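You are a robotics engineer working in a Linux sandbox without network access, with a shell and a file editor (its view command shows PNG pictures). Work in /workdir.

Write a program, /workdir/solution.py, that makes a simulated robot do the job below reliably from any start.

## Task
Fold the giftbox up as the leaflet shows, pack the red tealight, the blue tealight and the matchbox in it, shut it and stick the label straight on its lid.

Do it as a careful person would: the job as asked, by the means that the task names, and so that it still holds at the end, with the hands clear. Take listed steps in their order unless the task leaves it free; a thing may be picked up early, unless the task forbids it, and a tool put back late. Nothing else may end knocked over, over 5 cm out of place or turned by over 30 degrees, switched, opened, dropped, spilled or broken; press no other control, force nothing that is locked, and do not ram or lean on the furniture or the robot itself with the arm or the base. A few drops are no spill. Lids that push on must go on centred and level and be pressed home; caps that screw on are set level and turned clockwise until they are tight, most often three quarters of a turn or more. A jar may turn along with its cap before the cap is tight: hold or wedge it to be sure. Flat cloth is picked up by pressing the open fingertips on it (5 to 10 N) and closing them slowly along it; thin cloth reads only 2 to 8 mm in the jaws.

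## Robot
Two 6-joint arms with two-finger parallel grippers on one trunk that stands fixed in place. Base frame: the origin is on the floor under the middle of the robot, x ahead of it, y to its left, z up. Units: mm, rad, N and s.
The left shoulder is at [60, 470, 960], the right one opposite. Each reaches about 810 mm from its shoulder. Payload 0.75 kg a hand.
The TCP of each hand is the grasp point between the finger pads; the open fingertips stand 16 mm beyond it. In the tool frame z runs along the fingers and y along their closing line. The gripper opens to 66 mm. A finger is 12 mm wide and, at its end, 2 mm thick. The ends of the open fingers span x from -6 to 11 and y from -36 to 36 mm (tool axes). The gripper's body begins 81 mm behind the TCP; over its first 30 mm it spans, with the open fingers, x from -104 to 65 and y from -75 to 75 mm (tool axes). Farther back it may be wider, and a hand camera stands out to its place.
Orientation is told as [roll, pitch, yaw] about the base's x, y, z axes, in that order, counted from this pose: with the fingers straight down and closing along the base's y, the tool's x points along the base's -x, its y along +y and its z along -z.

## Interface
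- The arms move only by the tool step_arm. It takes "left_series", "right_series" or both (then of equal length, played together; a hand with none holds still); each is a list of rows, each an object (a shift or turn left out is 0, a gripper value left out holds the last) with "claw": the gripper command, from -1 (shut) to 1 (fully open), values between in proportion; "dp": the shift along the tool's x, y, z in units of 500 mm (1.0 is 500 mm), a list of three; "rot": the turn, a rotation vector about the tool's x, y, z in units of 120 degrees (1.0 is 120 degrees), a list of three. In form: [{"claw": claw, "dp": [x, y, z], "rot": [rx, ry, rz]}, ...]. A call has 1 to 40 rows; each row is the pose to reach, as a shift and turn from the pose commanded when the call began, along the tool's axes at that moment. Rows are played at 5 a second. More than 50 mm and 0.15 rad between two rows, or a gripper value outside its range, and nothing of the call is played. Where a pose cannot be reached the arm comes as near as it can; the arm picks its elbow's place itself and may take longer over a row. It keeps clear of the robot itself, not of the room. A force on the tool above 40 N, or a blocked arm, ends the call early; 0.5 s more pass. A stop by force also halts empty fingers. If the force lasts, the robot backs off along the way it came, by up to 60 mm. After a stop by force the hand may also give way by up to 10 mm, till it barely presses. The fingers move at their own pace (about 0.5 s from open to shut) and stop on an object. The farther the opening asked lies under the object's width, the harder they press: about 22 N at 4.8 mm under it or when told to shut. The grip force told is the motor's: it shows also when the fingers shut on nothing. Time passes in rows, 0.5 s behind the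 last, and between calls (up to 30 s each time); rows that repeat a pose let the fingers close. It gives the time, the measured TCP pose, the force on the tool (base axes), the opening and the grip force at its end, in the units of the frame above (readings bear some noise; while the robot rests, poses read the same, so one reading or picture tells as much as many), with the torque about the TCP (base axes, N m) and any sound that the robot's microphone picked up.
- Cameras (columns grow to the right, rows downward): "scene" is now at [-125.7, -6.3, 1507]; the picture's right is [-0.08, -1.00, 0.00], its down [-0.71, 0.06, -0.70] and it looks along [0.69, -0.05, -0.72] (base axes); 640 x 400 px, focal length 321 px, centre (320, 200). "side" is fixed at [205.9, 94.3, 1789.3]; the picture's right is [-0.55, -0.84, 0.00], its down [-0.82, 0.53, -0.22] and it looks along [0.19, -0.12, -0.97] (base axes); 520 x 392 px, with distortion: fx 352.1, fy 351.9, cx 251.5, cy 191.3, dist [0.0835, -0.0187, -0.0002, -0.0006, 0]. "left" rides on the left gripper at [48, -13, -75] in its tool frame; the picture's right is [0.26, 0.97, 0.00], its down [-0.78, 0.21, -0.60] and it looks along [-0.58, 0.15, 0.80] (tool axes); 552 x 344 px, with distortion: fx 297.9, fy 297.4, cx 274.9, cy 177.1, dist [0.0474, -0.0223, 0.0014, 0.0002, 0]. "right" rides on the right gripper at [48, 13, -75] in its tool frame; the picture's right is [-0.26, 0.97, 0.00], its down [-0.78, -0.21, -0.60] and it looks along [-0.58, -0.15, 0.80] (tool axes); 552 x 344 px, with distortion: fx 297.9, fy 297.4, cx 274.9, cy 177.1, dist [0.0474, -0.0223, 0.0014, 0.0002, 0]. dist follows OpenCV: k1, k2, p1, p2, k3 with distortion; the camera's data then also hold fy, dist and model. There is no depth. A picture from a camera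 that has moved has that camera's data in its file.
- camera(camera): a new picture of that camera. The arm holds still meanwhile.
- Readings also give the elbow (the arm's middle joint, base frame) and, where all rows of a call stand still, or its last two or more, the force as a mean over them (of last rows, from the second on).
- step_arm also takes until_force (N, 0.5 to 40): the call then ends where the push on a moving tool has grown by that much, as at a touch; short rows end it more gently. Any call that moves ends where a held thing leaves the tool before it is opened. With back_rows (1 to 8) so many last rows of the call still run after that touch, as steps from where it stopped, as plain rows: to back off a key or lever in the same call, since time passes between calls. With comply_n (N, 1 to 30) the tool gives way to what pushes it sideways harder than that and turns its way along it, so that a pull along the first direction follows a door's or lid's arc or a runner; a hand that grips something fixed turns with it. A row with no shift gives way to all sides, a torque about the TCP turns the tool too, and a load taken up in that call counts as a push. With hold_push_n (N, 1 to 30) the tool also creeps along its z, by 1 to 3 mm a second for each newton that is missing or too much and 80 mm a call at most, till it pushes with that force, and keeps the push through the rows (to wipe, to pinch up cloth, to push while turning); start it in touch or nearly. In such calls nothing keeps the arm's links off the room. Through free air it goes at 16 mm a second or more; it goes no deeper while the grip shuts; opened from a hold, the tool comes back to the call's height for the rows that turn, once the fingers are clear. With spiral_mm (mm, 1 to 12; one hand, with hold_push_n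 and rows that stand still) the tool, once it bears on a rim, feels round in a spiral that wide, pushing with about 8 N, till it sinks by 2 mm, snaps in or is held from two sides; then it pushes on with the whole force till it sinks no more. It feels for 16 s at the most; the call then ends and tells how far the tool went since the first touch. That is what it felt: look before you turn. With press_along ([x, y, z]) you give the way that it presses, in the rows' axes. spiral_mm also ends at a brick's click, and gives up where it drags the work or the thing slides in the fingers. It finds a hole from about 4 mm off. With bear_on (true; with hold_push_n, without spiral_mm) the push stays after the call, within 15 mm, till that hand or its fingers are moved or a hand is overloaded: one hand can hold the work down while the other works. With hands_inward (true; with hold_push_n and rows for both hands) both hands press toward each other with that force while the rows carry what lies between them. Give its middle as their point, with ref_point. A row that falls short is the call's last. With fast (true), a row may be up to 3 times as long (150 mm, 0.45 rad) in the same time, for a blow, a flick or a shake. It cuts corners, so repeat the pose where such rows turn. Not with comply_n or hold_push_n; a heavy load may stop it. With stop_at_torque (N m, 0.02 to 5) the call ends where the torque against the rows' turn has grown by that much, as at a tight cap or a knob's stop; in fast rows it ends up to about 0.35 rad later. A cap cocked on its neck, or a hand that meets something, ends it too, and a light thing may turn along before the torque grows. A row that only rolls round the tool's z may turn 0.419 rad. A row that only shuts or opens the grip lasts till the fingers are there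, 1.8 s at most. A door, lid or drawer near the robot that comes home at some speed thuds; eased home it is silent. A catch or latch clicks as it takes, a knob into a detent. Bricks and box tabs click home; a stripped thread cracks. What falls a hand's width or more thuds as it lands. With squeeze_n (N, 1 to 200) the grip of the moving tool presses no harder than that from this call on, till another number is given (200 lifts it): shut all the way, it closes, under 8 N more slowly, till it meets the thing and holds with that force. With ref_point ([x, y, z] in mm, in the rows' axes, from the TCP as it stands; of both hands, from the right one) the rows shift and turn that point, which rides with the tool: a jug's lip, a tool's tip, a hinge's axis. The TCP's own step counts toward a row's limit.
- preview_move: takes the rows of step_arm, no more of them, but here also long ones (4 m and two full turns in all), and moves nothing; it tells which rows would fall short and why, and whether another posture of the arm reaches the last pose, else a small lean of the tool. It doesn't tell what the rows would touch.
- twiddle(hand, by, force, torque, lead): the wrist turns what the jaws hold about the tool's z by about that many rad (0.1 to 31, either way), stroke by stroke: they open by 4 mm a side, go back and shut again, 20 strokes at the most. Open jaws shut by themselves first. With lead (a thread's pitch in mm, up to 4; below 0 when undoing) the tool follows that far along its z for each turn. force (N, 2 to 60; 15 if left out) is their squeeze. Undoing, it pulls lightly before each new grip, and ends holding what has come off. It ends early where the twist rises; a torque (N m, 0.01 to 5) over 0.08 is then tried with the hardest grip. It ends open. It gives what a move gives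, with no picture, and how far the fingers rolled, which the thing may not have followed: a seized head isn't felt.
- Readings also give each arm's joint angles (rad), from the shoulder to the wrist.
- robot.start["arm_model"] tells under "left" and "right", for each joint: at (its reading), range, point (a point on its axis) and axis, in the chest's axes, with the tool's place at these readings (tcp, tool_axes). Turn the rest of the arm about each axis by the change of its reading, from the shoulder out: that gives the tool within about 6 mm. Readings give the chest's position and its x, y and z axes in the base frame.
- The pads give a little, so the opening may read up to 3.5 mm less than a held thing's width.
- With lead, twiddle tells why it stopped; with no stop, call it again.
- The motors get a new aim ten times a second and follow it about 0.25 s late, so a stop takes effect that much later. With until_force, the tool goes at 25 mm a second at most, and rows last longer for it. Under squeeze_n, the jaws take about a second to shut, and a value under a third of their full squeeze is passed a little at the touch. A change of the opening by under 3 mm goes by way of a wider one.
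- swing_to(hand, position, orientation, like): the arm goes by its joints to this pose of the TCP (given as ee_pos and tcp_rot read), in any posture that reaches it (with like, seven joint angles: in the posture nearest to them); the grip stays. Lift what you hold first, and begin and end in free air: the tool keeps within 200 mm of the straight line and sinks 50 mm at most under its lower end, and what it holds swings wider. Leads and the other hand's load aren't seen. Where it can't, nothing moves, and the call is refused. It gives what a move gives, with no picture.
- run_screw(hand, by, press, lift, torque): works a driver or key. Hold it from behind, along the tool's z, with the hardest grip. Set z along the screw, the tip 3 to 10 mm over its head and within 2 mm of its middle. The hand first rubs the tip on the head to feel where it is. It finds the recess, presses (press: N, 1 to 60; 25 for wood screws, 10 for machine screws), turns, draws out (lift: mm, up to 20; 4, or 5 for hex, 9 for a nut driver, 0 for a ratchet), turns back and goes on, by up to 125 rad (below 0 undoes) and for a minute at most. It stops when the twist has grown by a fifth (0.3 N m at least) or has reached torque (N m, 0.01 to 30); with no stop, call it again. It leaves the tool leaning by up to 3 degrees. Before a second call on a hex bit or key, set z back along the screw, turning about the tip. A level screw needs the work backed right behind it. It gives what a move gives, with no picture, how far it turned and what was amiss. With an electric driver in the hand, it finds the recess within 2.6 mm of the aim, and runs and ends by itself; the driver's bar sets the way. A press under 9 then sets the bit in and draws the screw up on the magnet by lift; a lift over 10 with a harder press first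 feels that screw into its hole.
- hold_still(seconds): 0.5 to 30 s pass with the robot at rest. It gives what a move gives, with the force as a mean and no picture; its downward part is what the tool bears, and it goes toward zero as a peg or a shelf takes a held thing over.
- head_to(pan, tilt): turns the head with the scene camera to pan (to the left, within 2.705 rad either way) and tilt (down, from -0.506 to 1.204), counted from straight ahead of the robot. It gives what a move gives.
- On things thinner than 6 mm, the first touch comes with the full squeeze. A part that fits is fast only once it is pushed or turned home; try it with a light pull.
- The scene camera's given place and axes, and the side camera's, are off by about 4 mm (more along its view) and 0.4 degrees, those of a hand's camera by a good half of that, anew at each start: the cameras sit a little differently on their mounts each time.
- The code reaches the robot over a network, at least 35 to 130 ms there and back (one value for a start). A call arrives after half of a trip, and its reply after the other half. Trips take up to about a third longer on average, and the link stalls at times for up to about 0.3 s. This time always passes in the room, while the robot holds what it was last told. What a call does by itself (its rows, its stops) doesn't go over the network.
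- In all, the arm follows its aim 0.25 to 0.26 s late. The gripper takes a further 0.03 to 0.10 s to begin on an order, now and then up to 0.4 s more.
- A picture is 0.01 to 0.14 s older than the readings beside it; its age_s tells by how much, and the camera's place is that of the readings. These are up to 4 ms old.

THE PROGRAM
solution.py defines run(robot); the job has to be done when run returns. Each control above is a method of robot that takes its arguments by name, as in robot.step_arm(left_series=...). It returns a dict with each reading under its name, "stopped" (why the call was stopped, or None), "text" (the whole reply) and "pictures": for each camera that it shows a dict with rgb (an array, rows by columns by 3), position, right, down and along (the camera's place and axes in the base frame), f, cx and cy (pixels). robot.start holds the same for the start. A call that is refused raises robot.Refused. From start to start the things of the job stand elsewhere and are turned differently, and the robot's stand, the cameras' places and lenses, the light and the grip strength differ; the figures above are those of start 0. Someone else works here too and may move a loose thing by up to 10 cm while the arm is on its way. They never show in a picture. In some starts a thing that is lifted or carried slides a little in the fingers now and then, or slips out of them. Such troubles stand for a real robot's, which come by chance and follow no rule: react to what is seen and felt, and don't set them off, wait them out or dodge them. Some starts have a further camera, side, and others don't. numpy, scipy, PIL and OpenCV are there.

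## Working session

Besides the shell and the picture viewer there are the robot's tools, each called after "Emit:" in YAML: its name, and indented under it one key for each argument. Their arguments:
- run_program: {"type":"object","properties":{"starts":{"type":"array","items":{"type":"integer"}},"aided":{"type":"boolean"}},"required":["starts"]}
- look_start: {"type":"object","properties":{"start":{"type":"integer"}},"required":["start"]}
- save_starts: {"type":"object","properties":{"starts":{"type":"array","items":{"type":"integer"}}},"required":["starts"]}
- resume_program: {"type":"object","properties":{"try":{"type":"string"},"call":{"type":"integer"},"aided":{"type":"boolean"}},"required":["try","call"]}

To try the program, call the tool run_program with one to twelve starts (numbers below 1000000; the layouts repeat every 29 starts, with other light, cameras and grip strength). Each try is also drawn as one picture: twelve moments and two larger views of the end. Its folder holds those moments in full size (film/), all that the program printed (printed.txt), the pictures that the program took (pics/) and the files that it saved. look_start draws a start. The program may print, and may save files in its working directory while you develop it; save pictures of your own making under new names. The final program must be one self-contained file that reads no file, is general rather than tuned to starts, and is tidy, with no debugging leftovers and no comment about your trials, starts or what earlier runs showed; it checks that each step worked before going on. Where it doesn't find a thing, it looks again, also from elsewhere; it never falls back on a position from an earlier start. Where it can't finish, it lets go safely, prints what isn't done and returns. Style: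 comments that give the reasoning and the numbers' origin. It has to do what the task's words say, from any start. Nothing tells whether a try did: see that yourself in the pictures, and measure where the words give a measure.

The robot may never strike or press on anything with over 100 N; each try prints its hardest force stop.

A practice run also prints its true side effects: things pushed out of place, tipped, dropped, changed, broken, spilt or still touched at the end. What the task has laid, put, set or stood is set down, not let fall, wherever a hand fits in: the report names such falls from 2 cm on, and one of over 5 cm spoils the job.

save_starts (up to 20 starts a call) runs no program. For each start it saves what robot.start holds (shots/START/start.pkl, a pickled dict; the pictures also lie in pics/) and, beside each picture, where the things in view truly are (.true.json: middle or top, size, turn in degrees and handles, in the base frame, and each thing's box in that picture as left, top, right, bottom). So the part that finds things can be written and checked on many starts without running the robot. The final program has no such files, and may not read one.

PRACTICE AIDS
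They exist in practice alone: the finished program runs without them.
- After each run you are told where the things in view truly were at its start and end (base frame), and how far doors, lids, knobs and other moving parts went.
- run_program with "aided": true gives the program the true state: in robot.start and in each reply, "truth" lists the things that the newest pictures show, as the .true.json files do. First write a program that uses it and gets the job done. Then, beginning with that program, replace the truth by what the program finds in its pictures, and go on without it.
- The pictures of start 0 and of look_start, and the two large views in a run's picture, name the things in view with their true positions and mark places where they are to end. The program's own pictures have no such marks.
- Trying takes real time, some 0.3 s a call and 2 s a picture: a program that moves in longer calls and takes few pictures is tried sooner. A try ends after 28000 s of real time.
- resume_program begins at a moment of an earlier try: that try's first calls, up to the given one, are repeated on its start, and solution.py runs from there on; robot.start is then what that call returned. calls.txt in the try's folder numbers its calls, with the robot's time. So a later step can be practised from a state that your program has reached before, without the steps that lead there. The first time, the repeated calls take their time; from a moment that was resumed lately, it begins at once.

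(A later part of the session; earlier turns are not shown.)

```bash
cd /workdir/dev; cat pa_pack.py pb_shut.py pc_label.py pd_job.py
```

```text
# ---------------------------------------------------------------- packing

SLOTS = {MATCHBOX: 0, RED: -57, BLUE: 57}        # box X; this leaves a finger's room between the things
PACK_LEAN = (0, -21, 180)                # the hand's cameras then clear the lid, and the fingers the front wall
OTHER_LEANS = (PACK_LEAN, (0, 0, 0), (0, -21, 0))


class Packer(Folder):
    """The left hand moves the things, which all lie on its side."""

    def freedom(self, thing, T, obstacles):
        """How much room (mm) the left hand has to come down to T; the joints' limits count likewise."""
        poses = [shifted(T, [0, 0, up]) for up in (0, 25, 70)]
        ease = 20 - 20 * max(strain(self.arms[LEFT], pose) for pose in poses)
        return ease if ease < 0 else min([ease] + [self.room.gap(LEFT, pose, thing.opening, obstacles, False) for pose in poses])

    def best_grip(self, thing, leans):
        """(freedom, yaw, lean). Among free grips, the one that turns the wrist least on the way to the box."""
        arm, obstacles = self.arms[LEFT], self.room.obstacles(LEFT, without=[thing.name])
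        at_box, found = arm.reading_for(self.box.frame @ thing.grip(leans[0])), []
        for lean in leans:
            for yaw in thing.jaw_yaws():
                T = frame(rz(yaw), thing.place[:3]) @ thing.grip(lean)
                free = self.freedom(thing, T, obstacles)
                found.append((min(free, 14) - np.abs(arm.reading_for(T) - at_box)[3:].sum(), free, yaw, lean))
        return max(found)[1:]

    def pick(self, name, leans):
        """Returns the grip, or None. The thing may be moved at any time, so it is looked at twice on the way down."""
        thing, arm = self.things[name], self.arms[LEFT]
        free, yaw, lean = self.best_grip(thing, leans)
        grip, F = thing.grip(lean), frame(rz(yaw), thing.place[:3])
        for height, leeway in ((65, 25), (thing.height + 8, 3)):
            self.travel(LEFT, shifted(F @ grip, [0, 0, height]), claw_for(thing.opening), without=[name] * (height < 65))
            self.look_at(name)
            if np.linalg.norm(thing.place[:2] - F[:2, 3]) > leeway:
                self.note("moved", name, thing.place[:2] - F[:2, 3])
                self.move({LEFT: [shifted(arm.goal, [0, 0, 80 - height])]})
                self.look_at(name)
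                return None
            F = frame(rz(max(thing.jaw_yaws(), key=lambda other: np.cos(other - yaw))), thing.place[:3])
        T = F @ grip
        self.move({LEFT: [shifted(T, [0, 0, thing.height])]}, 50, free=True)
        self.settle(LEFT, 1.5)
        self.move({LEFT: [T]}, 50)
        self.move({LEFT: [(T, claw_for(thing.width - 8))] * 6})
        self.note("gripped", name, "free %.0f" % free)
        if not self.holds(thing):
            self.move({LEFT: [(T, claw_for(thing.opening))] * 3 + [shifted(T, [0, 0, 65])]}, 70)
            self.look_at(name)
            return None
        self.room.lift(LEFT, thing)
        self.move({LEFT: [shifted(T, [0, 0, 35])]}, 70, carrying=True)
        return grip

    def holds(self, thing):
        """The pads give by about 2 mm; empty jaws close on to the 8 mm less that were asked."""
        return abs(self.arms[LEFT].opening - (thing.width - 2)) < 3.5

    def set_down(self, thing, F, grip, over):
        """Set the held thing down at the frame F, coming from `over` mm above it."""
        T = F @ grip
        self.travel(LEFT, shifted(T, [0, 0, over]), speed=140, carrying=True)
        self.settle(LEFT, 1.5)
        self.note("over")
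        self.move({LEFT: [shifted(T, [0, 0, 8])]}, 60, carrying=True)
        self.move({LEFT: [T, T]}, 20, carrying=True)
        self.note("down")
        self.move({LEFT: [(T, claw_for(thing.width + 5))] * 4})
        self.room.put(LEFT, thing, F)
        self.move({LEFT: [shifted(T, -25 * T[:3, 2]), shifted(T, [0, 0, over - 20] - 25 * T[:3, 2])]}, 60)

    def set_aside(self, name, leeway):
        """To a free spot on the board where `leeway` is not negative, turned so that it can be packed later."""
        thing, grip = self.things[name], self.pick(name, OTHER_LEANS)
        if grip is None:
            return
        apart = np.min([np.linalg.norm(self.board - other.place[:2], axis=1)
                        for other in self.things.values() if other is not thing], 0)
        worth = np.minimum(np.minimum(leeway(self.board), apart - 75), 10)
        worth -= 0.02 * np.linalg.norm(self.board - thing.place[:2], axis=1)
        obstacles, held = self.room.obstacles(LEFT), self.arms[LEFT].goal @ inverse(grip)
        best = (-np.inf, None)
        for k in np.argsort(-worth)[:150:3]:
            for by in (0, 40, -40, 80, -80):
                F = frame(rz(by * DEG) @ held[:3, :3], [*self.board[k], MAT])
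                if worth[k] - abs(by) / 40 > best[0]:
                    later = max(self.freedom(thing, F @ frame(rz(half)) @ thing.grip(PACK_LEAN), obstacles) for half in (0, np.pi))
                    short = 12 - min(self.freedom(thing, F @ grip, obstacles), later, 12)
                    best = max(best, (worth[k] - abs(by) / 40 - 3 * short, F), key=lambda choice: choice[0])
        self.set_down(thing, best[1], grip, 35)
        self.note("parked", name, thing.place[:2], leeway(thing.place[None, :2]), "%.0f" % best[0])

    def clear_away(self, places):
        """Things that lie where the blank or the left hand will be are set aside."""
        def leeway(points):
            x, y = np.array([(points - place[:2]) @ rz(place[2])[:2, :2] for place in places]).transpose(2, 0, 1)
            # How far the hand reaches beside the left flap and beside the lid, plus a thing's radius.
            return np.minimum(-235 - x, np.maximum(-280 - x, np.abs(y) - 90)).min(0)

        for _ in range(6):
            name = min(self.things, key=lambda name: leeway(self.things[name].place[None, :2])[0])
            if leeway(self.things[name].place[None, :2])[0] >= -3:
                return
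            self.set_aside(name, leeway)

    def pack(self, name):
        thing, grip = self.things[name], None
        while grip is None:
            if self.best_grip(thing, [PACK_LEAN])[0] < 3:
                self.set_aside(name, lambda points: points[:, 1] - self.box.place[1] - 190)
            grip = self.pick(name, [PACK_LEAN])
        self.look()
        self.set_down(thing, self.box.frame @ frame(p=(SLOTS[name], 2, CARD)), grip, RIM + 12)
        self.look()


# ---------------------------------------------------------------- shutting the lid

def lid_spots(lid, tuck):
    """Where (Y, Z) the fingertips touch the outside of the lid and of the tuck, on both sides of their crease."""
    poses = panel_poses({"back": 90, "lid": lid, "tuck": tuck})
    return apply(poses["lid"], [0, 160, 0])[1:], apply(poses["tuck"], [0, 204, 0])[1:]


class Closer(Packer):
    def shut(self, side):
        """One finger swings the lid, the other bends the tuck in so that it passes inside the front wall."""
        hand = side_hand(side)

        def jaws(lid, rear, front, share=1):
            y, z = rear - front
            R = rx(np.arctan2(z, y)) @ orient(side * 10, 0, side * 90)
            # The lid's crease takes 3 N to break and 1.8 N from then on.
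            push = np.interp(lid, [0, 8, 22, 35], [0, 3, 3, 1.8]) * np.array([0, -np.cos(lid * DEG), -np.sin(lid * DEG)])
            return frame(R, [-side * 15, *(rear + front) / 2] - R @ TIP), np.hypot(y, z), share * push

        def lid_only(lid, lean=0, opening=62):
            rear = lid_spots(lid, 0)[0]
            return jaws(lid, rear, rear - opening * np.array([np.cos(lean * DEG), np.sin(lean * DEG)]))

        def both(lid, tuck):
            return jaws(lid, *lid_spots(lid, tuck), 0.55)

        start, tuck = min(self.box["lid"], 45) - 5, self.box["tuck"]
        self.approach(hand, *lid_only(start)[:2], [0, 0, 45])
        self.do(hand, [lid_only(lid) for lid in arc(start, 48, 5)], 50)
        self.box["lid"] = 48
        self.look()
        self.do(hand, [both(49, angle) for angle in arc(tuck - 12, 119)], 30)
        self.note("tuck bent")
        self.do(hand, [both(56, 120), both(63, 120), both(70, 117), both(77, 112)], 25)
        self.note("tuck in")
        self.do(hand, [lid_only(78, 28, 40), lid_only(80, 10, 52)], 30)
        self.note("let go")
        self.do(hand, [lid_only(lid, 10, 52) for lid in (84, 90)], 20)
        self.note("down")
        for force in (5, 10, 20):
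            self.do(hand, [lid_only(90, 10, 52)[:2] + ([0, 0, -force],)] * 3)
            self.note("pressed")
        self.withdraw(hand, [0, 0, 50], speed=30)
        self.box["lid"] = self.box["tuck"] = 90
        self.look()


# ---------------------------------------------------------------- the label
# Label axes: from its middle, X along its length to the right, Y away from the robot.

LABEL_SPOT = np.array([20.0, 1.0, 47.5])  # box axes; the leaflet shows the label a little right of the lid's middle
PINCH = np.array([26.0, -18.0, 0.0])     # in the right front corner, which stands out over the feeder's lip
FOLD_LINE = np.array([12.5, 0.0, 0.0])   # the label bends here when that end is raised


def label_grip(roll=0, pitch=0):
    """Jaws that reach in from the right and close across the label, in label axes."""
    R = ry(-roll * DEG) @ rx(-pitch * DEG) @ rz(67 * DEG) @ np.array([[-1, 0, 0], [0, 0, 1], [0, 1, 0.0]])
    return frame(R, PINCH - R @ TIP)


def end_raised(angle, about=FOLD_LINE):
    R = ry(-angle * DEG)
    return frame(R, about - R @ about)


class Labeller(Closer):
    def label_views(self):
        """From two sides, with the wrist much as it will be for the pinch, so that its errors cancel."""
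        views = []
        for roll, pitch, way in ((25, 55, [25, -15, 60]), (10, 40, [20, -25, 30])):
            self.travel(RIGHT, self.label.frame @ shifted(label_grip(roll, pitch), way), 1)
            views.append(self.view(RIGHT))
        return views

    def peel(self):
        """Pulled, the label takes its feeder along. It comes off when one end is rolled up."""
        self.look_at_label()
        L, grip = self.label.frame, shifted(label_grip(0, 14), [0, 0, 0.8])
        start = end_raised(8, PINCH) @ grip
        self.travel(RIGHT, L @ shifted(start, [12, -35, 12]), claw_for(20))
        self.move({RIGHT: [L @ shifted(start, [4, -18, 0])]}, 80, free=True)
        self.settle(RIGHT)
        self.note("before")
        self.move({RIGHT: [L @ start]}, 40)
        self.move({RIGHT: [(L @ start, claw_for(opening)) for opening in (10, 5, 0, 0, 0, 0, 0, 0, 0)]})
        self.note("pinched")
        self.move({RIGHT: [L @ shifted(end_raised(roll) @ grip, [0, 0, roll / 5]) for roll in (8, 12, 16, 20, 20)]}, 15)
        self.note("rolled")
        self.move({RIGHT: [L @ shifted(end_raised(15) @ grip, [0, 0, 14]), L @ shifted(end_raised(15) @ grip, [0, 0, 45])]}, 30)
        self.note("up")

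    def stick(self):
        """The far end lands first. The left hand then holds the label down while the right one slides out."""
        F = self.box.frame @ frame(p=LABEL_SPOT)
        tilt = 28

        def laid(slope, up=0):
            # The left edge stays in its place while the free 50 mm of the label sink to this slope.
            rise = np.array([50 * (np.cos(slope * DEG) - 1), 0, 50 * np.sin(slope * DEG) + up])
            return F @ shifted(end_raised(tilt) @ label_grip(), rise)

        def presser(x, z, opening, force=0):
            return tip_at(LABEL_SPOT + [x, 0, z], (-20, 0, -90)), opening, [0, 0, -force]

        self.travel(LEFT, self.box.frame @ presser(-45, 60, 66)[0], 1)
        self.move({RIGHT: [laid(32, 25)]}, 100)
        self.move({RIGHT: [laid(32, 10)]}, 40, free=True)
        self.settle(RIGHT)
        self.note("hover")
        self.look_at_held()
        self.move({RIGHT: [laid(32, 2), laid(28), laid(21)]}, 15)
        self.note("landed")
        self.move({RIGHT: [laid(14), laid(7), laid(1)]}, 20)
        self.note("laid")
        self.do(LEFT, [presser(-22, 10, 38), presser(-22, 2, 38), presser(-22, 1, 38, 8), presser(-22, 1, 38, 8),
                       presser(-22, 8, 38), presser(-2, 8, 38), presser(-2, 1, 38), presser(-2, 1, 38, 10)], 40)
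        self.note("held")
        T = shifted(laid(1), [0, 0, 2])
        self.move({RIGHT: [(T, claw_for(5))] * 5})
        self.note("opened")
        self.move({RIGHT: [shifted(T, -25 * T[:3, 2])]}, 15)
        self.note("slid")
        self.move({RIGHT: [shifted(T, [0, 0, 30] - 70 * T[:3, 2])]}, 80)
        self.note("out")
        for x, opening in ((24, 38), (24, 0), (0, 0), (-24, 0)):
            self.withdraw(LEFT, [0, 0, 12], speed=40)
            self.do(LEFT, [presser(x, 12, opening)] * 3 + [presser(x, 2, opening)] + [presser(x, 1, opening, 10)] * 3, 40)
        self.withdraw(LEFT, [0, 0, 15], [-20, 0, 60])
        self.note("rubbed")


# ---------------------------------------------------------------- the job

class Job(Labeller):
    def survey(self):
        self.call("head_to", pan=0, tilt=0.88)
        for hand in HANDS:
            self.rest(hand, 190)
        view = self.view("scene")
        self.room.box = find_blank(view)
        self.find_things(view)
        for hand in HANDS:
            self.calibrate(hand)
            self.rest(hand)

    def working_place(self):
        """Square to the robot, within both arms' reach, with room for the right hand beside the feeder."""
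        return np.array([max(385, self.box.place[0] - 22), self.label.frame[1, 3] + 365, -90 * DEG])

    def run(self):
        self.survey()
        self.note("surveyed")
        place = self.working_place()
        self.clear_away([self.box.place, place])
        self.look()
        self.take_handle()
        self.drag(place)
        self.break_wall_creases()
        self.raise_front()
        self.raise_back()
        self.hold_floor(-1)
        self.lean_back()
        for name in ("back ear", "front ear"):
            self.fold_ear(name, -1)
        self.unpin(RIGHT)
        self.hold_floor(1)
        for name in ("back ear", "front ear"):
            self.fold_ear(name, 1)
        self.crease_right_flap()
        for side in (1, -1):
            if side < 0:
                self.unpin(LEFT)
                self.hold_floor(side)
            self.raise_outer(side)
            self.right_walls(side)
            self.lock_side(side)
            if "click" not in self.heard:
                self.press_home(side)
        self.unpin(RIGHT)
        self.rest(RIGHT)
        for name in SLOTS:
            self.pack(name)
        side = -1 if self.box.place[1] > 0 else 1
        self.hold_rim(side)
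        self.fold_tuck(side)
        self.fold_wing(side)
        self.unpin(side_hand(-side))
        self.hold_rim(-side)
        self.fold_wing(-side)
        self.unpin(side_hand(side))
        self.hold_rim(side)
        self.shut(side)
        self.unpin(side_hand(-side))
        for hand in HANDS:
            self.rest(hand)
        self.look()
        self.peel()
        self.stick()
        for hand in HANDS:
            self.rest(hand)
        self.look()
```

```bash
cd /workdir/dev; cat dv.py vis.py lib.py mk.sh f7.py ed.py
```

```text
import pickle, time, sys, types, inspect
np.set_printoptions(linewidth=200,suppress=True,precision=1)
SHORT={'giftbox ':'','right ':'R','left ':'L',' wall':'','outer':'out','inner':'in','front':'f','back':'b',' ear':'ear','lid wing':'wing',' flap':''}
def short(n):
    for a,b in SHORT.items(): n=n.replace(a,b)
    return n
TN={'f':'front','b':'back','lid':'lid','tuck':'tuck'}
for _s,_c in((-1,'L'),(1,'R')):
    TN.update({_c+'out':('outer',_s),_c+'wall top':('top',_s),_c+'top':('top',_s),_c+'in':('inner',_s),_c+'fear':('front ear',_s),_c+'bear':('back ear',_s),_c+'wing':('wing',_s)})
TOP=[c for c in(globals().get(n) for n in('Job','Labeller','Closer','Packer','Folder')) if c][0]
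class Dev(TOP):
    tol=22; use_truth=True; pictures=('scene',); quiet=False; keep=None
    def __init__(s,robot):
        s.n=0; s.truth={}; s.shown={}; s.offset=np.zeros(3); s.worst={}; s.absorb(robot.start); super().__init__(robot)
    def absorb(s,r):
        for t in r.get('truth',[]): s.truth[short(t['name'])]=dict(t,n=s.n)
    def call(s,name,**k):
        r=super().call(name,**k); s.n+=1; s.absorb(r)
        if name=='camera': pickle.dump(dict(n=s.n,where=[f.function for f in inspect.stack(0)[1:7]],things=s.things,pivot=getattr(s,'pivot',None),cam=k['camera'],pic=r['pictures'][k['camera']],arms=s.arms,head=s.head_error,truth=s.truth,box=s.box,offset=s.offset),open('view_%03d.pkl'%s.n,'wb'))
        if r['stopped']:
            open('log.txt','a').write('   STOP %d %s\n'%(s.n,r['stopped'][:110]))
            if not s.quiet or 'left the' not in r['stopped']: print('   STOP',s.n,r['stopped'][:110])
        for l in r['text'].split('\n'):
            if l.split(':')[0].replace('left_','').replace('right_','') not in('time_s','ee_pos','tcp_rot','contact_force','torque','opening','grasp_force','joint angles','elbow','chest position','chest axes','head pan, tilt','mean force','taken','stops so far') and 'joints allow' not in l and not l.startswith('stopped'): (print if not s.quiet else lambda *a:open('log.txt','a').write(' '.join(map(str,a))+'\n'))('   TEXT',s.n,l[:160])
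        return r
    def play(s,paths,*a,**k):
        s.last=list(paths); return super().play(paths,*a,**k)
    def pic(s,*cams):
        for c in cams: s.call('camera',camera=c)
    def tplace(s):
        t=s.truth['giftbox']; return np.r_[apply(s.W(),t['centre'])[:2],t['yaw']*DEG+s.offset[2]]
    def tfolds(s,age=1):
        o={n:s.truth[k]['now'] for k,n in TN.items() if k in s.truth and s.truth[k]['n']>=s.n-age}
        for c in 'LR':
            for k,n,y in((c+'bear','back',46),(c+'fear','front',-46)):
                if TN[k] in o and n not in o and 'pivot' in s.truth[k]:
                    ax=np.array(s.truth[k]['axis']); o[n]=np.degrees(np.arctan2(abs(ax[2]),np.sign(y)*ax[0]*np.sign(ax[2])))
            k=c+'wall top' if c+'wall top' in s.truth else c+'top'; n=TN[c+'out']
            if TN[k] in o and n not in o and 'pivot' in s.truth[k]:
                t=s.truth['giftbox']; p=rz(-t['yaw']*DEG)@(np.array(s.truth[k]['pivot'])-[*t['centre'][:2],749]); o[n]=np.degrees(np.arctan2(p[2],abs(p[0])-116))
        return {n:a for n,a in o.items() if a<175}
    def changes(s):
        o=[]
        for k,t in s.truth.items():
            if 'now' in t and abs(t['now']-s.shown.get(k,0))>1.5: o.append('%s %.0f'%(k.replace('wall ',''),t['now'])); s.shown[k]=t['now']
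        if 'giftbox' in s.truth and s.box is not None:
            d=s.tplace()-s.box.place; d=np.r_[rz(-s.box.place[2])[:2,:2]@d[:2],(d[2]/DEG+180)%360-180]; t=s.truth['giftbox']
            if abs(d).max()>1.2 or t['tilt']: o.append('box off %s t%s'%(d,t['tilt']))
        return ', '.join(sorted(o))
    def note(s,*w,hands=None):
        o='%d %s t%.0f '%(s.n,' '.join(map(str,w)),s.reply['time_s']); B=np.eye(4) if s.box is None else s.box.frame
        for h in hands or getattr(s,'last',[]):
            a=s.arms[h]; o+='%s e%s F%s o%.1f '%(h[0],B[:3,:3].T@-s.miss(h),np.round(B[:3,:3].T@a.force).astype(int),a.opening)
        o+='| '+s.changes(); open('log.txt','a').write(o+'\n')
        if not s.quiet: print(o)
    def look(s,*a,**k):
        if not s.use_truth: return s.real_look(*a,**k)
        s.pic(*s.pictures); s.note('look:',sys._getframe(1).f_code.co_name,hands=[])
        F=s.tfolds(len(s.pictures)); bad={n:round(a) for n,a in F.items() if abs(a-s.box[n])>s.tol and (n in('front','back','lid') or 'ear' in n[0] or n[0]=='outer')}
        far=np.abs(s.tplace()-s.box.place)[:2].max()>15
        s.box.place[:]=s.tplace(); s.set_folds(F)
        s.save()
        if bad or far: print('BAD',s.n,sys._getframe(1).f_code.co_name,bad,far); raise SystemExit
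    def save(s,name='state'):
        d={k:v for k,v in s.__dict__.items() if k not in('robot','log','reply') and not callable(v)}
        pickle.dump(d,open('%s_%d.pkl'%(name,s.n),'wb'))
    def load(s,path):
        s.__dict__.update(pickle.load(open('/workdir/runs/'+path,'rb')))
        if not hasattr(s.room,'laden'): s.room.laden=set()
        for a in s.arms.values(): a.band=np.clip(a.band,.6*a.BAND,1.5*a.BAND)
        return s
    def W(g):
        c=getattr(g,'pivot',np.array([386.4,-19,0])); return frame(rz(g.offset[2]),c+[*g.offset[:2],0])@frame(p=-c)
    def tframe(g,k):
        t=g.truth[k]; return g.W()@frame(rz(t['yaw']*DEG),[*t['centre'][:2],t['centre'][2]-t['size'][2]/2])
    def true_things(g):
        T=g.truth
        if 'label' in T: F=g.tframe('label'); g.room.solids['feeder']=apply(frame(F[:3,:3],(*F[:2,3],MAT)),np.vstack([shell((-60,60),(-7,111),(0,75)),shell((-38,38),(-31,0),(70,77))]))
        for k in(RED,BLUE,MATCHBOX):
            if k in T: g.true_thing(k)
    def true_thing(g,k):
        t=g.things.setdefault(k,Thing(k,np.zeros(4))); L=set(g.room.laden); g.room.put(LEFT,t,g.tframe(k)@frame(rz(np.pi/2))); g.room.laden=L
    def find_things(g,view):
        t=g.truth['giftbox']; g.pivot=np.r_[t['centre'][:2],0]; g.offset=g.box.place-[*t['centre'][:2],t['yaw']*DEG]; g.offset[2]=(g.offset[2]+np.pi)%(2*np.pi)-np.pi
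        g.true_things(); g.label=types.SimpleNamespace(frame=g.tframe('label'))
        x,y=np.arange(200,700,8.),np.arange(0,560,8.); m=from_above(view,view.magenta<-.25,MAT,x,y)>.5
        m=cv2.fillConvexPoly(np.zeros(m.shape,np.uint8),cv2.convexHull(np.argwhere(m)[:,::-1].astype(np.int32)),1)
        i,j=np.nonzero(ndimage.distance_transform_edt(m)*8>30); g.board=np.c_[x[i],y[j]]
    def look_at_label(g): g.label_views(); g.label.frame=g.tframe('label')
    def look_at_held(g): g.pic(LEFT,'scene')
    def look_at(g,k):
        g.pic(LEFT)
        if g.truth[k]['n']<g.n: g.pic('scene')
        g.true_thing(k)
    def inbox(g):
        B=frame(rz(g.tplace()[2]),[*g.tplace()[:2],MAT])
        for k in g.things:
            F=inverse(B)@g.tframe(k); print('   ',k,F[:3,3],'yaw %.0f tilt'%(np.arctan2(F[1,0],F[0,0])/DEG),g.truth[k]['tilt'],'age',g.n-g.truth[k]['n'])
def gaps(g,hand,T,o,angles,name=None):
    out={}; P=panel_poses(angles,g.box.frame); C={n:apply(P[n],PANEL_POINTS[n]) for n in P}
    C['other']=g.room.obstacles(hand,box=False,without=list(g.room.solids)); C.update(g.room.solids)
    for n,p in C.items():
        p=((p-T[:3,3])@T[:3,:3]).astype(np.float32); p=p[(np.abs(p-[-20,0,-100])<[115,100,140]).all(1)]
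        if len(p): out[n]=min(body_distance(hand,p).min(),99 if name and n in name else finger_distance(p,o).min())-1
    pts=apply(T,hand_shell(hand,o)); out['deck']=np.max(pts[:,::2]-DECK,axis=1).min()-10; out['mat']=pts[:,2].min()-MAT
    out['strain']=10-10*strain(g.arms[hand],T)
    return out
def overlay(model,view,reach=3,S=1.0,flip=False):
    im=cv2.resize(view.rgb.clip(0,255).astype(np.uint8)[:,:,::-1],None,fx=S,fy=S,interpolation=cv2.INTER_CUBIC)
    _,_,uv,_,backed=model.edges(view); m=model.match(view,reach); ok=(m.weight>0)&(abs(m.misses(model.poses()))<1.5)
    for p,b,o,e in zip(uv,backed,ok,m.expected):
        c=(128,128,128) if not e else ((255,255,0) if b else (0,255,255)) if o else ((255,0,0) if b else (0,0,255))
        cv2.circle(im,tuple(np.round(((p+.5)*S-.5)*8).astype(int)),8,c,-1,cv2.LINE_AA,3)
    return im[::-1,::-1].copy() if flip else im
def tile(ims,cols,out='/workdir/pics/a.png'):
    H=max(i.shape[0] for i in ims);W=max(i.shape[1] for i in ims); M=np.zeros((H*((len(ims)+cols-1)//cols),W*cols,3),np.uint8)
    for k,i in enumerate(ims): M[k//cols*H:k//cols*H+i.shape[0],k%cols*W:k%cols*W+i.shape[1]]=i
    cv2.imwrite(out,M)
_cm=camera_mount
def camera_mount(hand,reply): return _cm(hand,reply) if hand in reply['pictures'] else None
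_m=types.ModuleType('devsol'); sys.modules['devsol']=_m
for _k,_v in list(globals().items()):
    if isinstance(_v,type) and _v.__module__==globals().get('__name__','builtins'): _v.__module__='devsol'; setattr(_m,_k,_v)
exec(open('/workdir/dev/lib.py').read())
import copy
def looks(pattern):
    """groups of consecutive dumps: prior box, true box, views"""
    for run in sorted(glob.glob('/workdir/runs/'+pattern)):
        fs=sorted(glob.glob(run+'/view_*.pkl'),key=lambda f:int(f.split('_')[-1][:-4])); groups=[]
        for f in fs:
            n=int(f.split('_')[-1][:-4])
            if groups and n==groups[-1][-1][0]+1: groups[-1].append((n,f))
            else: groups.append([(n,f)])
        for G in groups:
            D=[loadview(f) for n,f in G]
            if 'where' in D[0]: D=[d for d in D if any(w in d['where'] for w in('look','observe'))]
            if not D or D[-1]['box'] is None or not any(d['cam']=='scene' for d in D) or 'giftbox' not in D[-1]['truth']: continue
            d=D[-1]; g=Dev.__new__(Dev); g.truth=d['truth']; g.offset=d['offset']; g.n=max(t['n'] for t in d['truth'].values())
            if d.get('pivot') is not None: g.pivot=d['pivot']
            true=copy.deepcopy(d['box']); true.place[:]=g.tplace(); F=g.tfolds(len(D)-1)
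            for n,a in F.items(): true[n]=a
            yield types.SimpleNamespace(tag='%s/%d'%(run.split('/')[-1].replace('_start','s'),G[-1][0]),prior=d['box'],true=true,fresh=list(F),views=[x['view'] for x in D],cams=[x['cam'] for x in D],tilt=d['truth']['giftbox']['tilt'],where=d.get('where'),dump=d)
def sn(n): return n[:2] if isinstance(n,str) else 'LR'[n[1]>0]+''.join(w[0] for w in n[0].split())+(n[0][1] if ' ' not in n[0] else '')
def diff(b,L,tol=4):
    d=b.place-L.true.place; d=np.r_[rz(-L.true.place[2])[:2,:2]@d[:2],d[2]/DEG]
    return '%s '%d+' '.join('%s %.0f/%.0f'%(sn(n),b[n],L.true[n]) for n in L.fresh if abs(b[n]-L.true[n])>tol)
import glob,os
for _f in sorted(glob.glob("/workdir/dev/p[0-9a-z]_*.py"))+["/workdir/dev/dv.py"]: exec(compile(open(_f).read(),_f,'exec'))
def draw(scenes,out='/workdir/pics/a.png',views=((0,0),(90,0),(0,90)),S=1.0,size=(380,300),centre=(0,30,90)):
    """scenes: list of (angles,[(hand,T,opening)],extra convex list). views: (azimuth,elevation)"""
    cols=[]
    for sc in scenes:
        angles,hands=sc[:2]; extra=sc[2] if len(sc)>2 else []
        row=[]
        for az,el in views:
            V=rx((el-90)*DEG)@rz(-az*DEG)   # x right, y up, z toward viewer
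            im=np.full((size[1],size[0],3),255,np.uint8); polys=[]
            for n,T in panel_poses(angles).items():
                P=apply(T,np.c_[np.array(PANELS[n][3],float),np.ones(len(PANELS[n][3]))]); polys.append((P,(200,170,255),False))
            for h,T,o in hands:
                f=FINGER.corners+[0,o/2,0]
                for c in [f,f*[1,-1,1]]+[b.corners for b in BODY[h]]: polys.append((apply(T,c),(150,150,150) if h==LEFT else (200,140,90),True))
            for c in extra: polys.append((c,(120,200,120),True))
            for P,col,hull in sorted(polys,key=lambda p:(p[0].mean(0)@V[2])):
                q=((P-centre)@V.T)[:,:2]*[S,-S]+np.array(size)/2; q=np.round(q*8).astype(np.int32)
                if hull: q=cv2.convexHull(q)
                ov=im.copy(); cv2.fillPoly(ov,[q],col,shift=3); im=cv2.addWeighted(ov,.55,im,.45,0); cv2.polylines(im,[q],True,(40,40,40),1,cv2.LINE_AA,3)
            cv2.rectangle(im,(0,0),(size[0]-1,size[1]-1),(0,0,0)); row.append(im)
        cols.append(np.hstack(row))
    cv2.imwrite(out,np.vstack(cols))
def loadview(path,latest=None):
    d=pickle.load(open(path,'rb')); 
    if d['cam'] in HANDS:
        arm=d['arms'][d['cam']]
        if latest is not None: arm.error=latest['arms'][d['cam']].error
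        d['view']=hand_view(arm,d['pic'])
    else:
        G=camera_pose(d['pic']); e=d['head']; d['view']=View(d['pic'],lambda:G@frame(turn(e[:3]),e[3:]))
    return d
def offline(start=4,state=None):
    class Fake: pass
    f=Fake(); f.start=pickle.load(open('/workdir/shots/%d/start.pkl'%start,'rb')); g=Dev(f)
    if state: g.load(state)
    return g
#!/bin/bash
cd /workdir/dev; (echo "import os; os.environ[\"OMP_NUM_THREADS\"]=os.environ[\"OPENBLAS_NUM_THREADS\"]=\"1\""; cat p[0-9a-z]_*.py dv.py $1) > ../solution.py; python3 -m py_compile ../solution.py
def run(robot):
    g=Dev(robot); g.quiet=True; g.pictures=('left','right','scene'); t=time.time()
    try: g.run(); g.inbox()
    except Mishap as e: print('MISHAP',g.n,e,[f.function for f in inspect.trace(0)][1:5])
    print('cpu %.0f real %.0f'%(time.process_time(),time.time()-t))
class Ed:
    def __init__(s,f): s.f='/workdir/dev/'+f; s.s=open(s.f).read()
    def rep(s,a,b):
        assert s.s.count(a)==1,(a,s.s.count(a)); s.s=s.s.replace(a,b); open(s.f,'w').write(s.s); return s
    def between(s,a,b,new):
        i=s.s.index(a); j=s.s.index(b,i+1) if b else len(s.s); s.s=s.s[:i]+new+s.s[j:]; open(s.f,'w').write(s.s); return s
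```

```bash
cd /workdir; df -h . | tail -1; free -g | head -2; du -sh runs; cat dev/dry.py; ls runs/095_start4 | head -20; ls runs/095_start4/pics | head; grep -n "swing" runs/095_start4/calls.txt | head -5; sed -n 1,30p runs/095_start4/calls.txt | cut -c1-150
```

```text
/dev/vda        252G  2.5G   79G   4% /
               total        used        free      shared  buff/cache   available
Mem:               3           0           3           0           0           3
893M	runs
exec(open('/workdir/dev/lib.py').read())
class Dry(Dev):
    """kinematic dry run: worst strain and gaps by step"""
    def call(s,name,**k): return s.reply
    def swing(s,h,T): s.arms[h].goal=T; s.arms[h].adrift=False
    def settle(s,*a,**k): pass
    def look(s,*a,**k): pass
    def note(s,*a,**k): pass
    def play(s,paths,*a,**k):
        f=sys._getframe(1); names=[]
        while f: names.append((f.f_code.co_name,f.f_lineno)); f=f.f_back
        step=[n for n in names if n[0] not in('move','do','sweep','approach','withdraw','travel','pin','unpin','pinch','tilt','<module>','dry','script','rest','<lambda>')]
        tag='%s:%d'%step[0] if step else 'top'
        trav=any(n[0]=='travel' for n in names)
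        for h,path in paths.items():
            for T,c,_ in path[::2]+path[-1:]:
                G=gaps(s,h,T,33*(c+1),s.box.angles)
                for n,d in G.items():
                    if n in PANELS and not (trav or s.boxgaps): continue
                    if n=='mat': continue
                    if d<(5 if n=='strain' else 4 if n in PANELS else s.limit):
                        k=(tag,h[0],n); s.worst[k]=min(s.worst.get(k,99),d)
            a=s.arms[h]; a.goal,a.claw,a.push=path[-1]; a.q=a.reading_for(a.goal)
def dry(script,x,y,limit=10,boxgaps=False,feeder=305):
    class Fake: pass
    f=Fake(); f.start=pickle.load(open('/workdir/shots/4/start.pkl','rb')); g=Dry(f); g.limit=limit; g.boxgaps=boxgaps
    g.room.box=Box((x,y,-90*DEG))
    for a in g.arms.values(): a.adrift=False
    g.room.solids['feeder']=apply(frame(AHEAD,(x+54,y-feeder-60,MAT)),np.vstack([shell((-60,60),(-7,111),(0,75)),shell((-38,38),(-31,0),(70,77))]))
    for h in HANDS: g.rest(h)
    g.worst={}; script(g)
    print((x,y),'; '.join('%s %s %s %.0f'%(*k,d) for k,d in g.worst.items()))
    return g
calls.txt
film
film.png
log.txt
pics
printed.txt
solution.py
state_104.pkl
state_121.pkl
state_129.pkl
state_141.pkl
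state_78.pkl
view_008.pkl
view_010.pkl
view_012.pkl
view_014.pkl
view_016.pkl
view_018.pkl
view_020.pkl
view_022.pkl
000_left.json
000_left.png
000_right.json
000_right.png
000_scene.json
000_scene.png
000_side.json
000_side.png
009_scene.json
009_scene.png
3:3 3.0 s swing_to
6:6 8.2 s swing_to
1 1.1 s head_to
2 2.1 s step_arm
3 3.0 s swing_to
4 6.6 s step_arm
5 7.4 s step_arm
6 8.2 s swing_to
7 11.6 s step_arm
8 11.6 s camera
9 16.3 s step_arm
10 16.4 s camera
11 20.4 s step_arm
12 20.4 s camera
13 24.1 s step_arm
14 24.2 s camera
15 26.6 s step_arm
16 26.7 s camera
17 29.7 s step_arm
18 29.8 s camera
19 33.1 s step_arm
20 33.2 s camera
21 36.3 s step_arm
22 36.3 s camera
23 40.1 s step_arm
24 40.2 s camera
25 43.2 s step_arm
26 46.9 s step_arm
27 46.9 s camera
28 50.7 s step_arm
29 50.8 s camera
30 54.5 s step_arm
```

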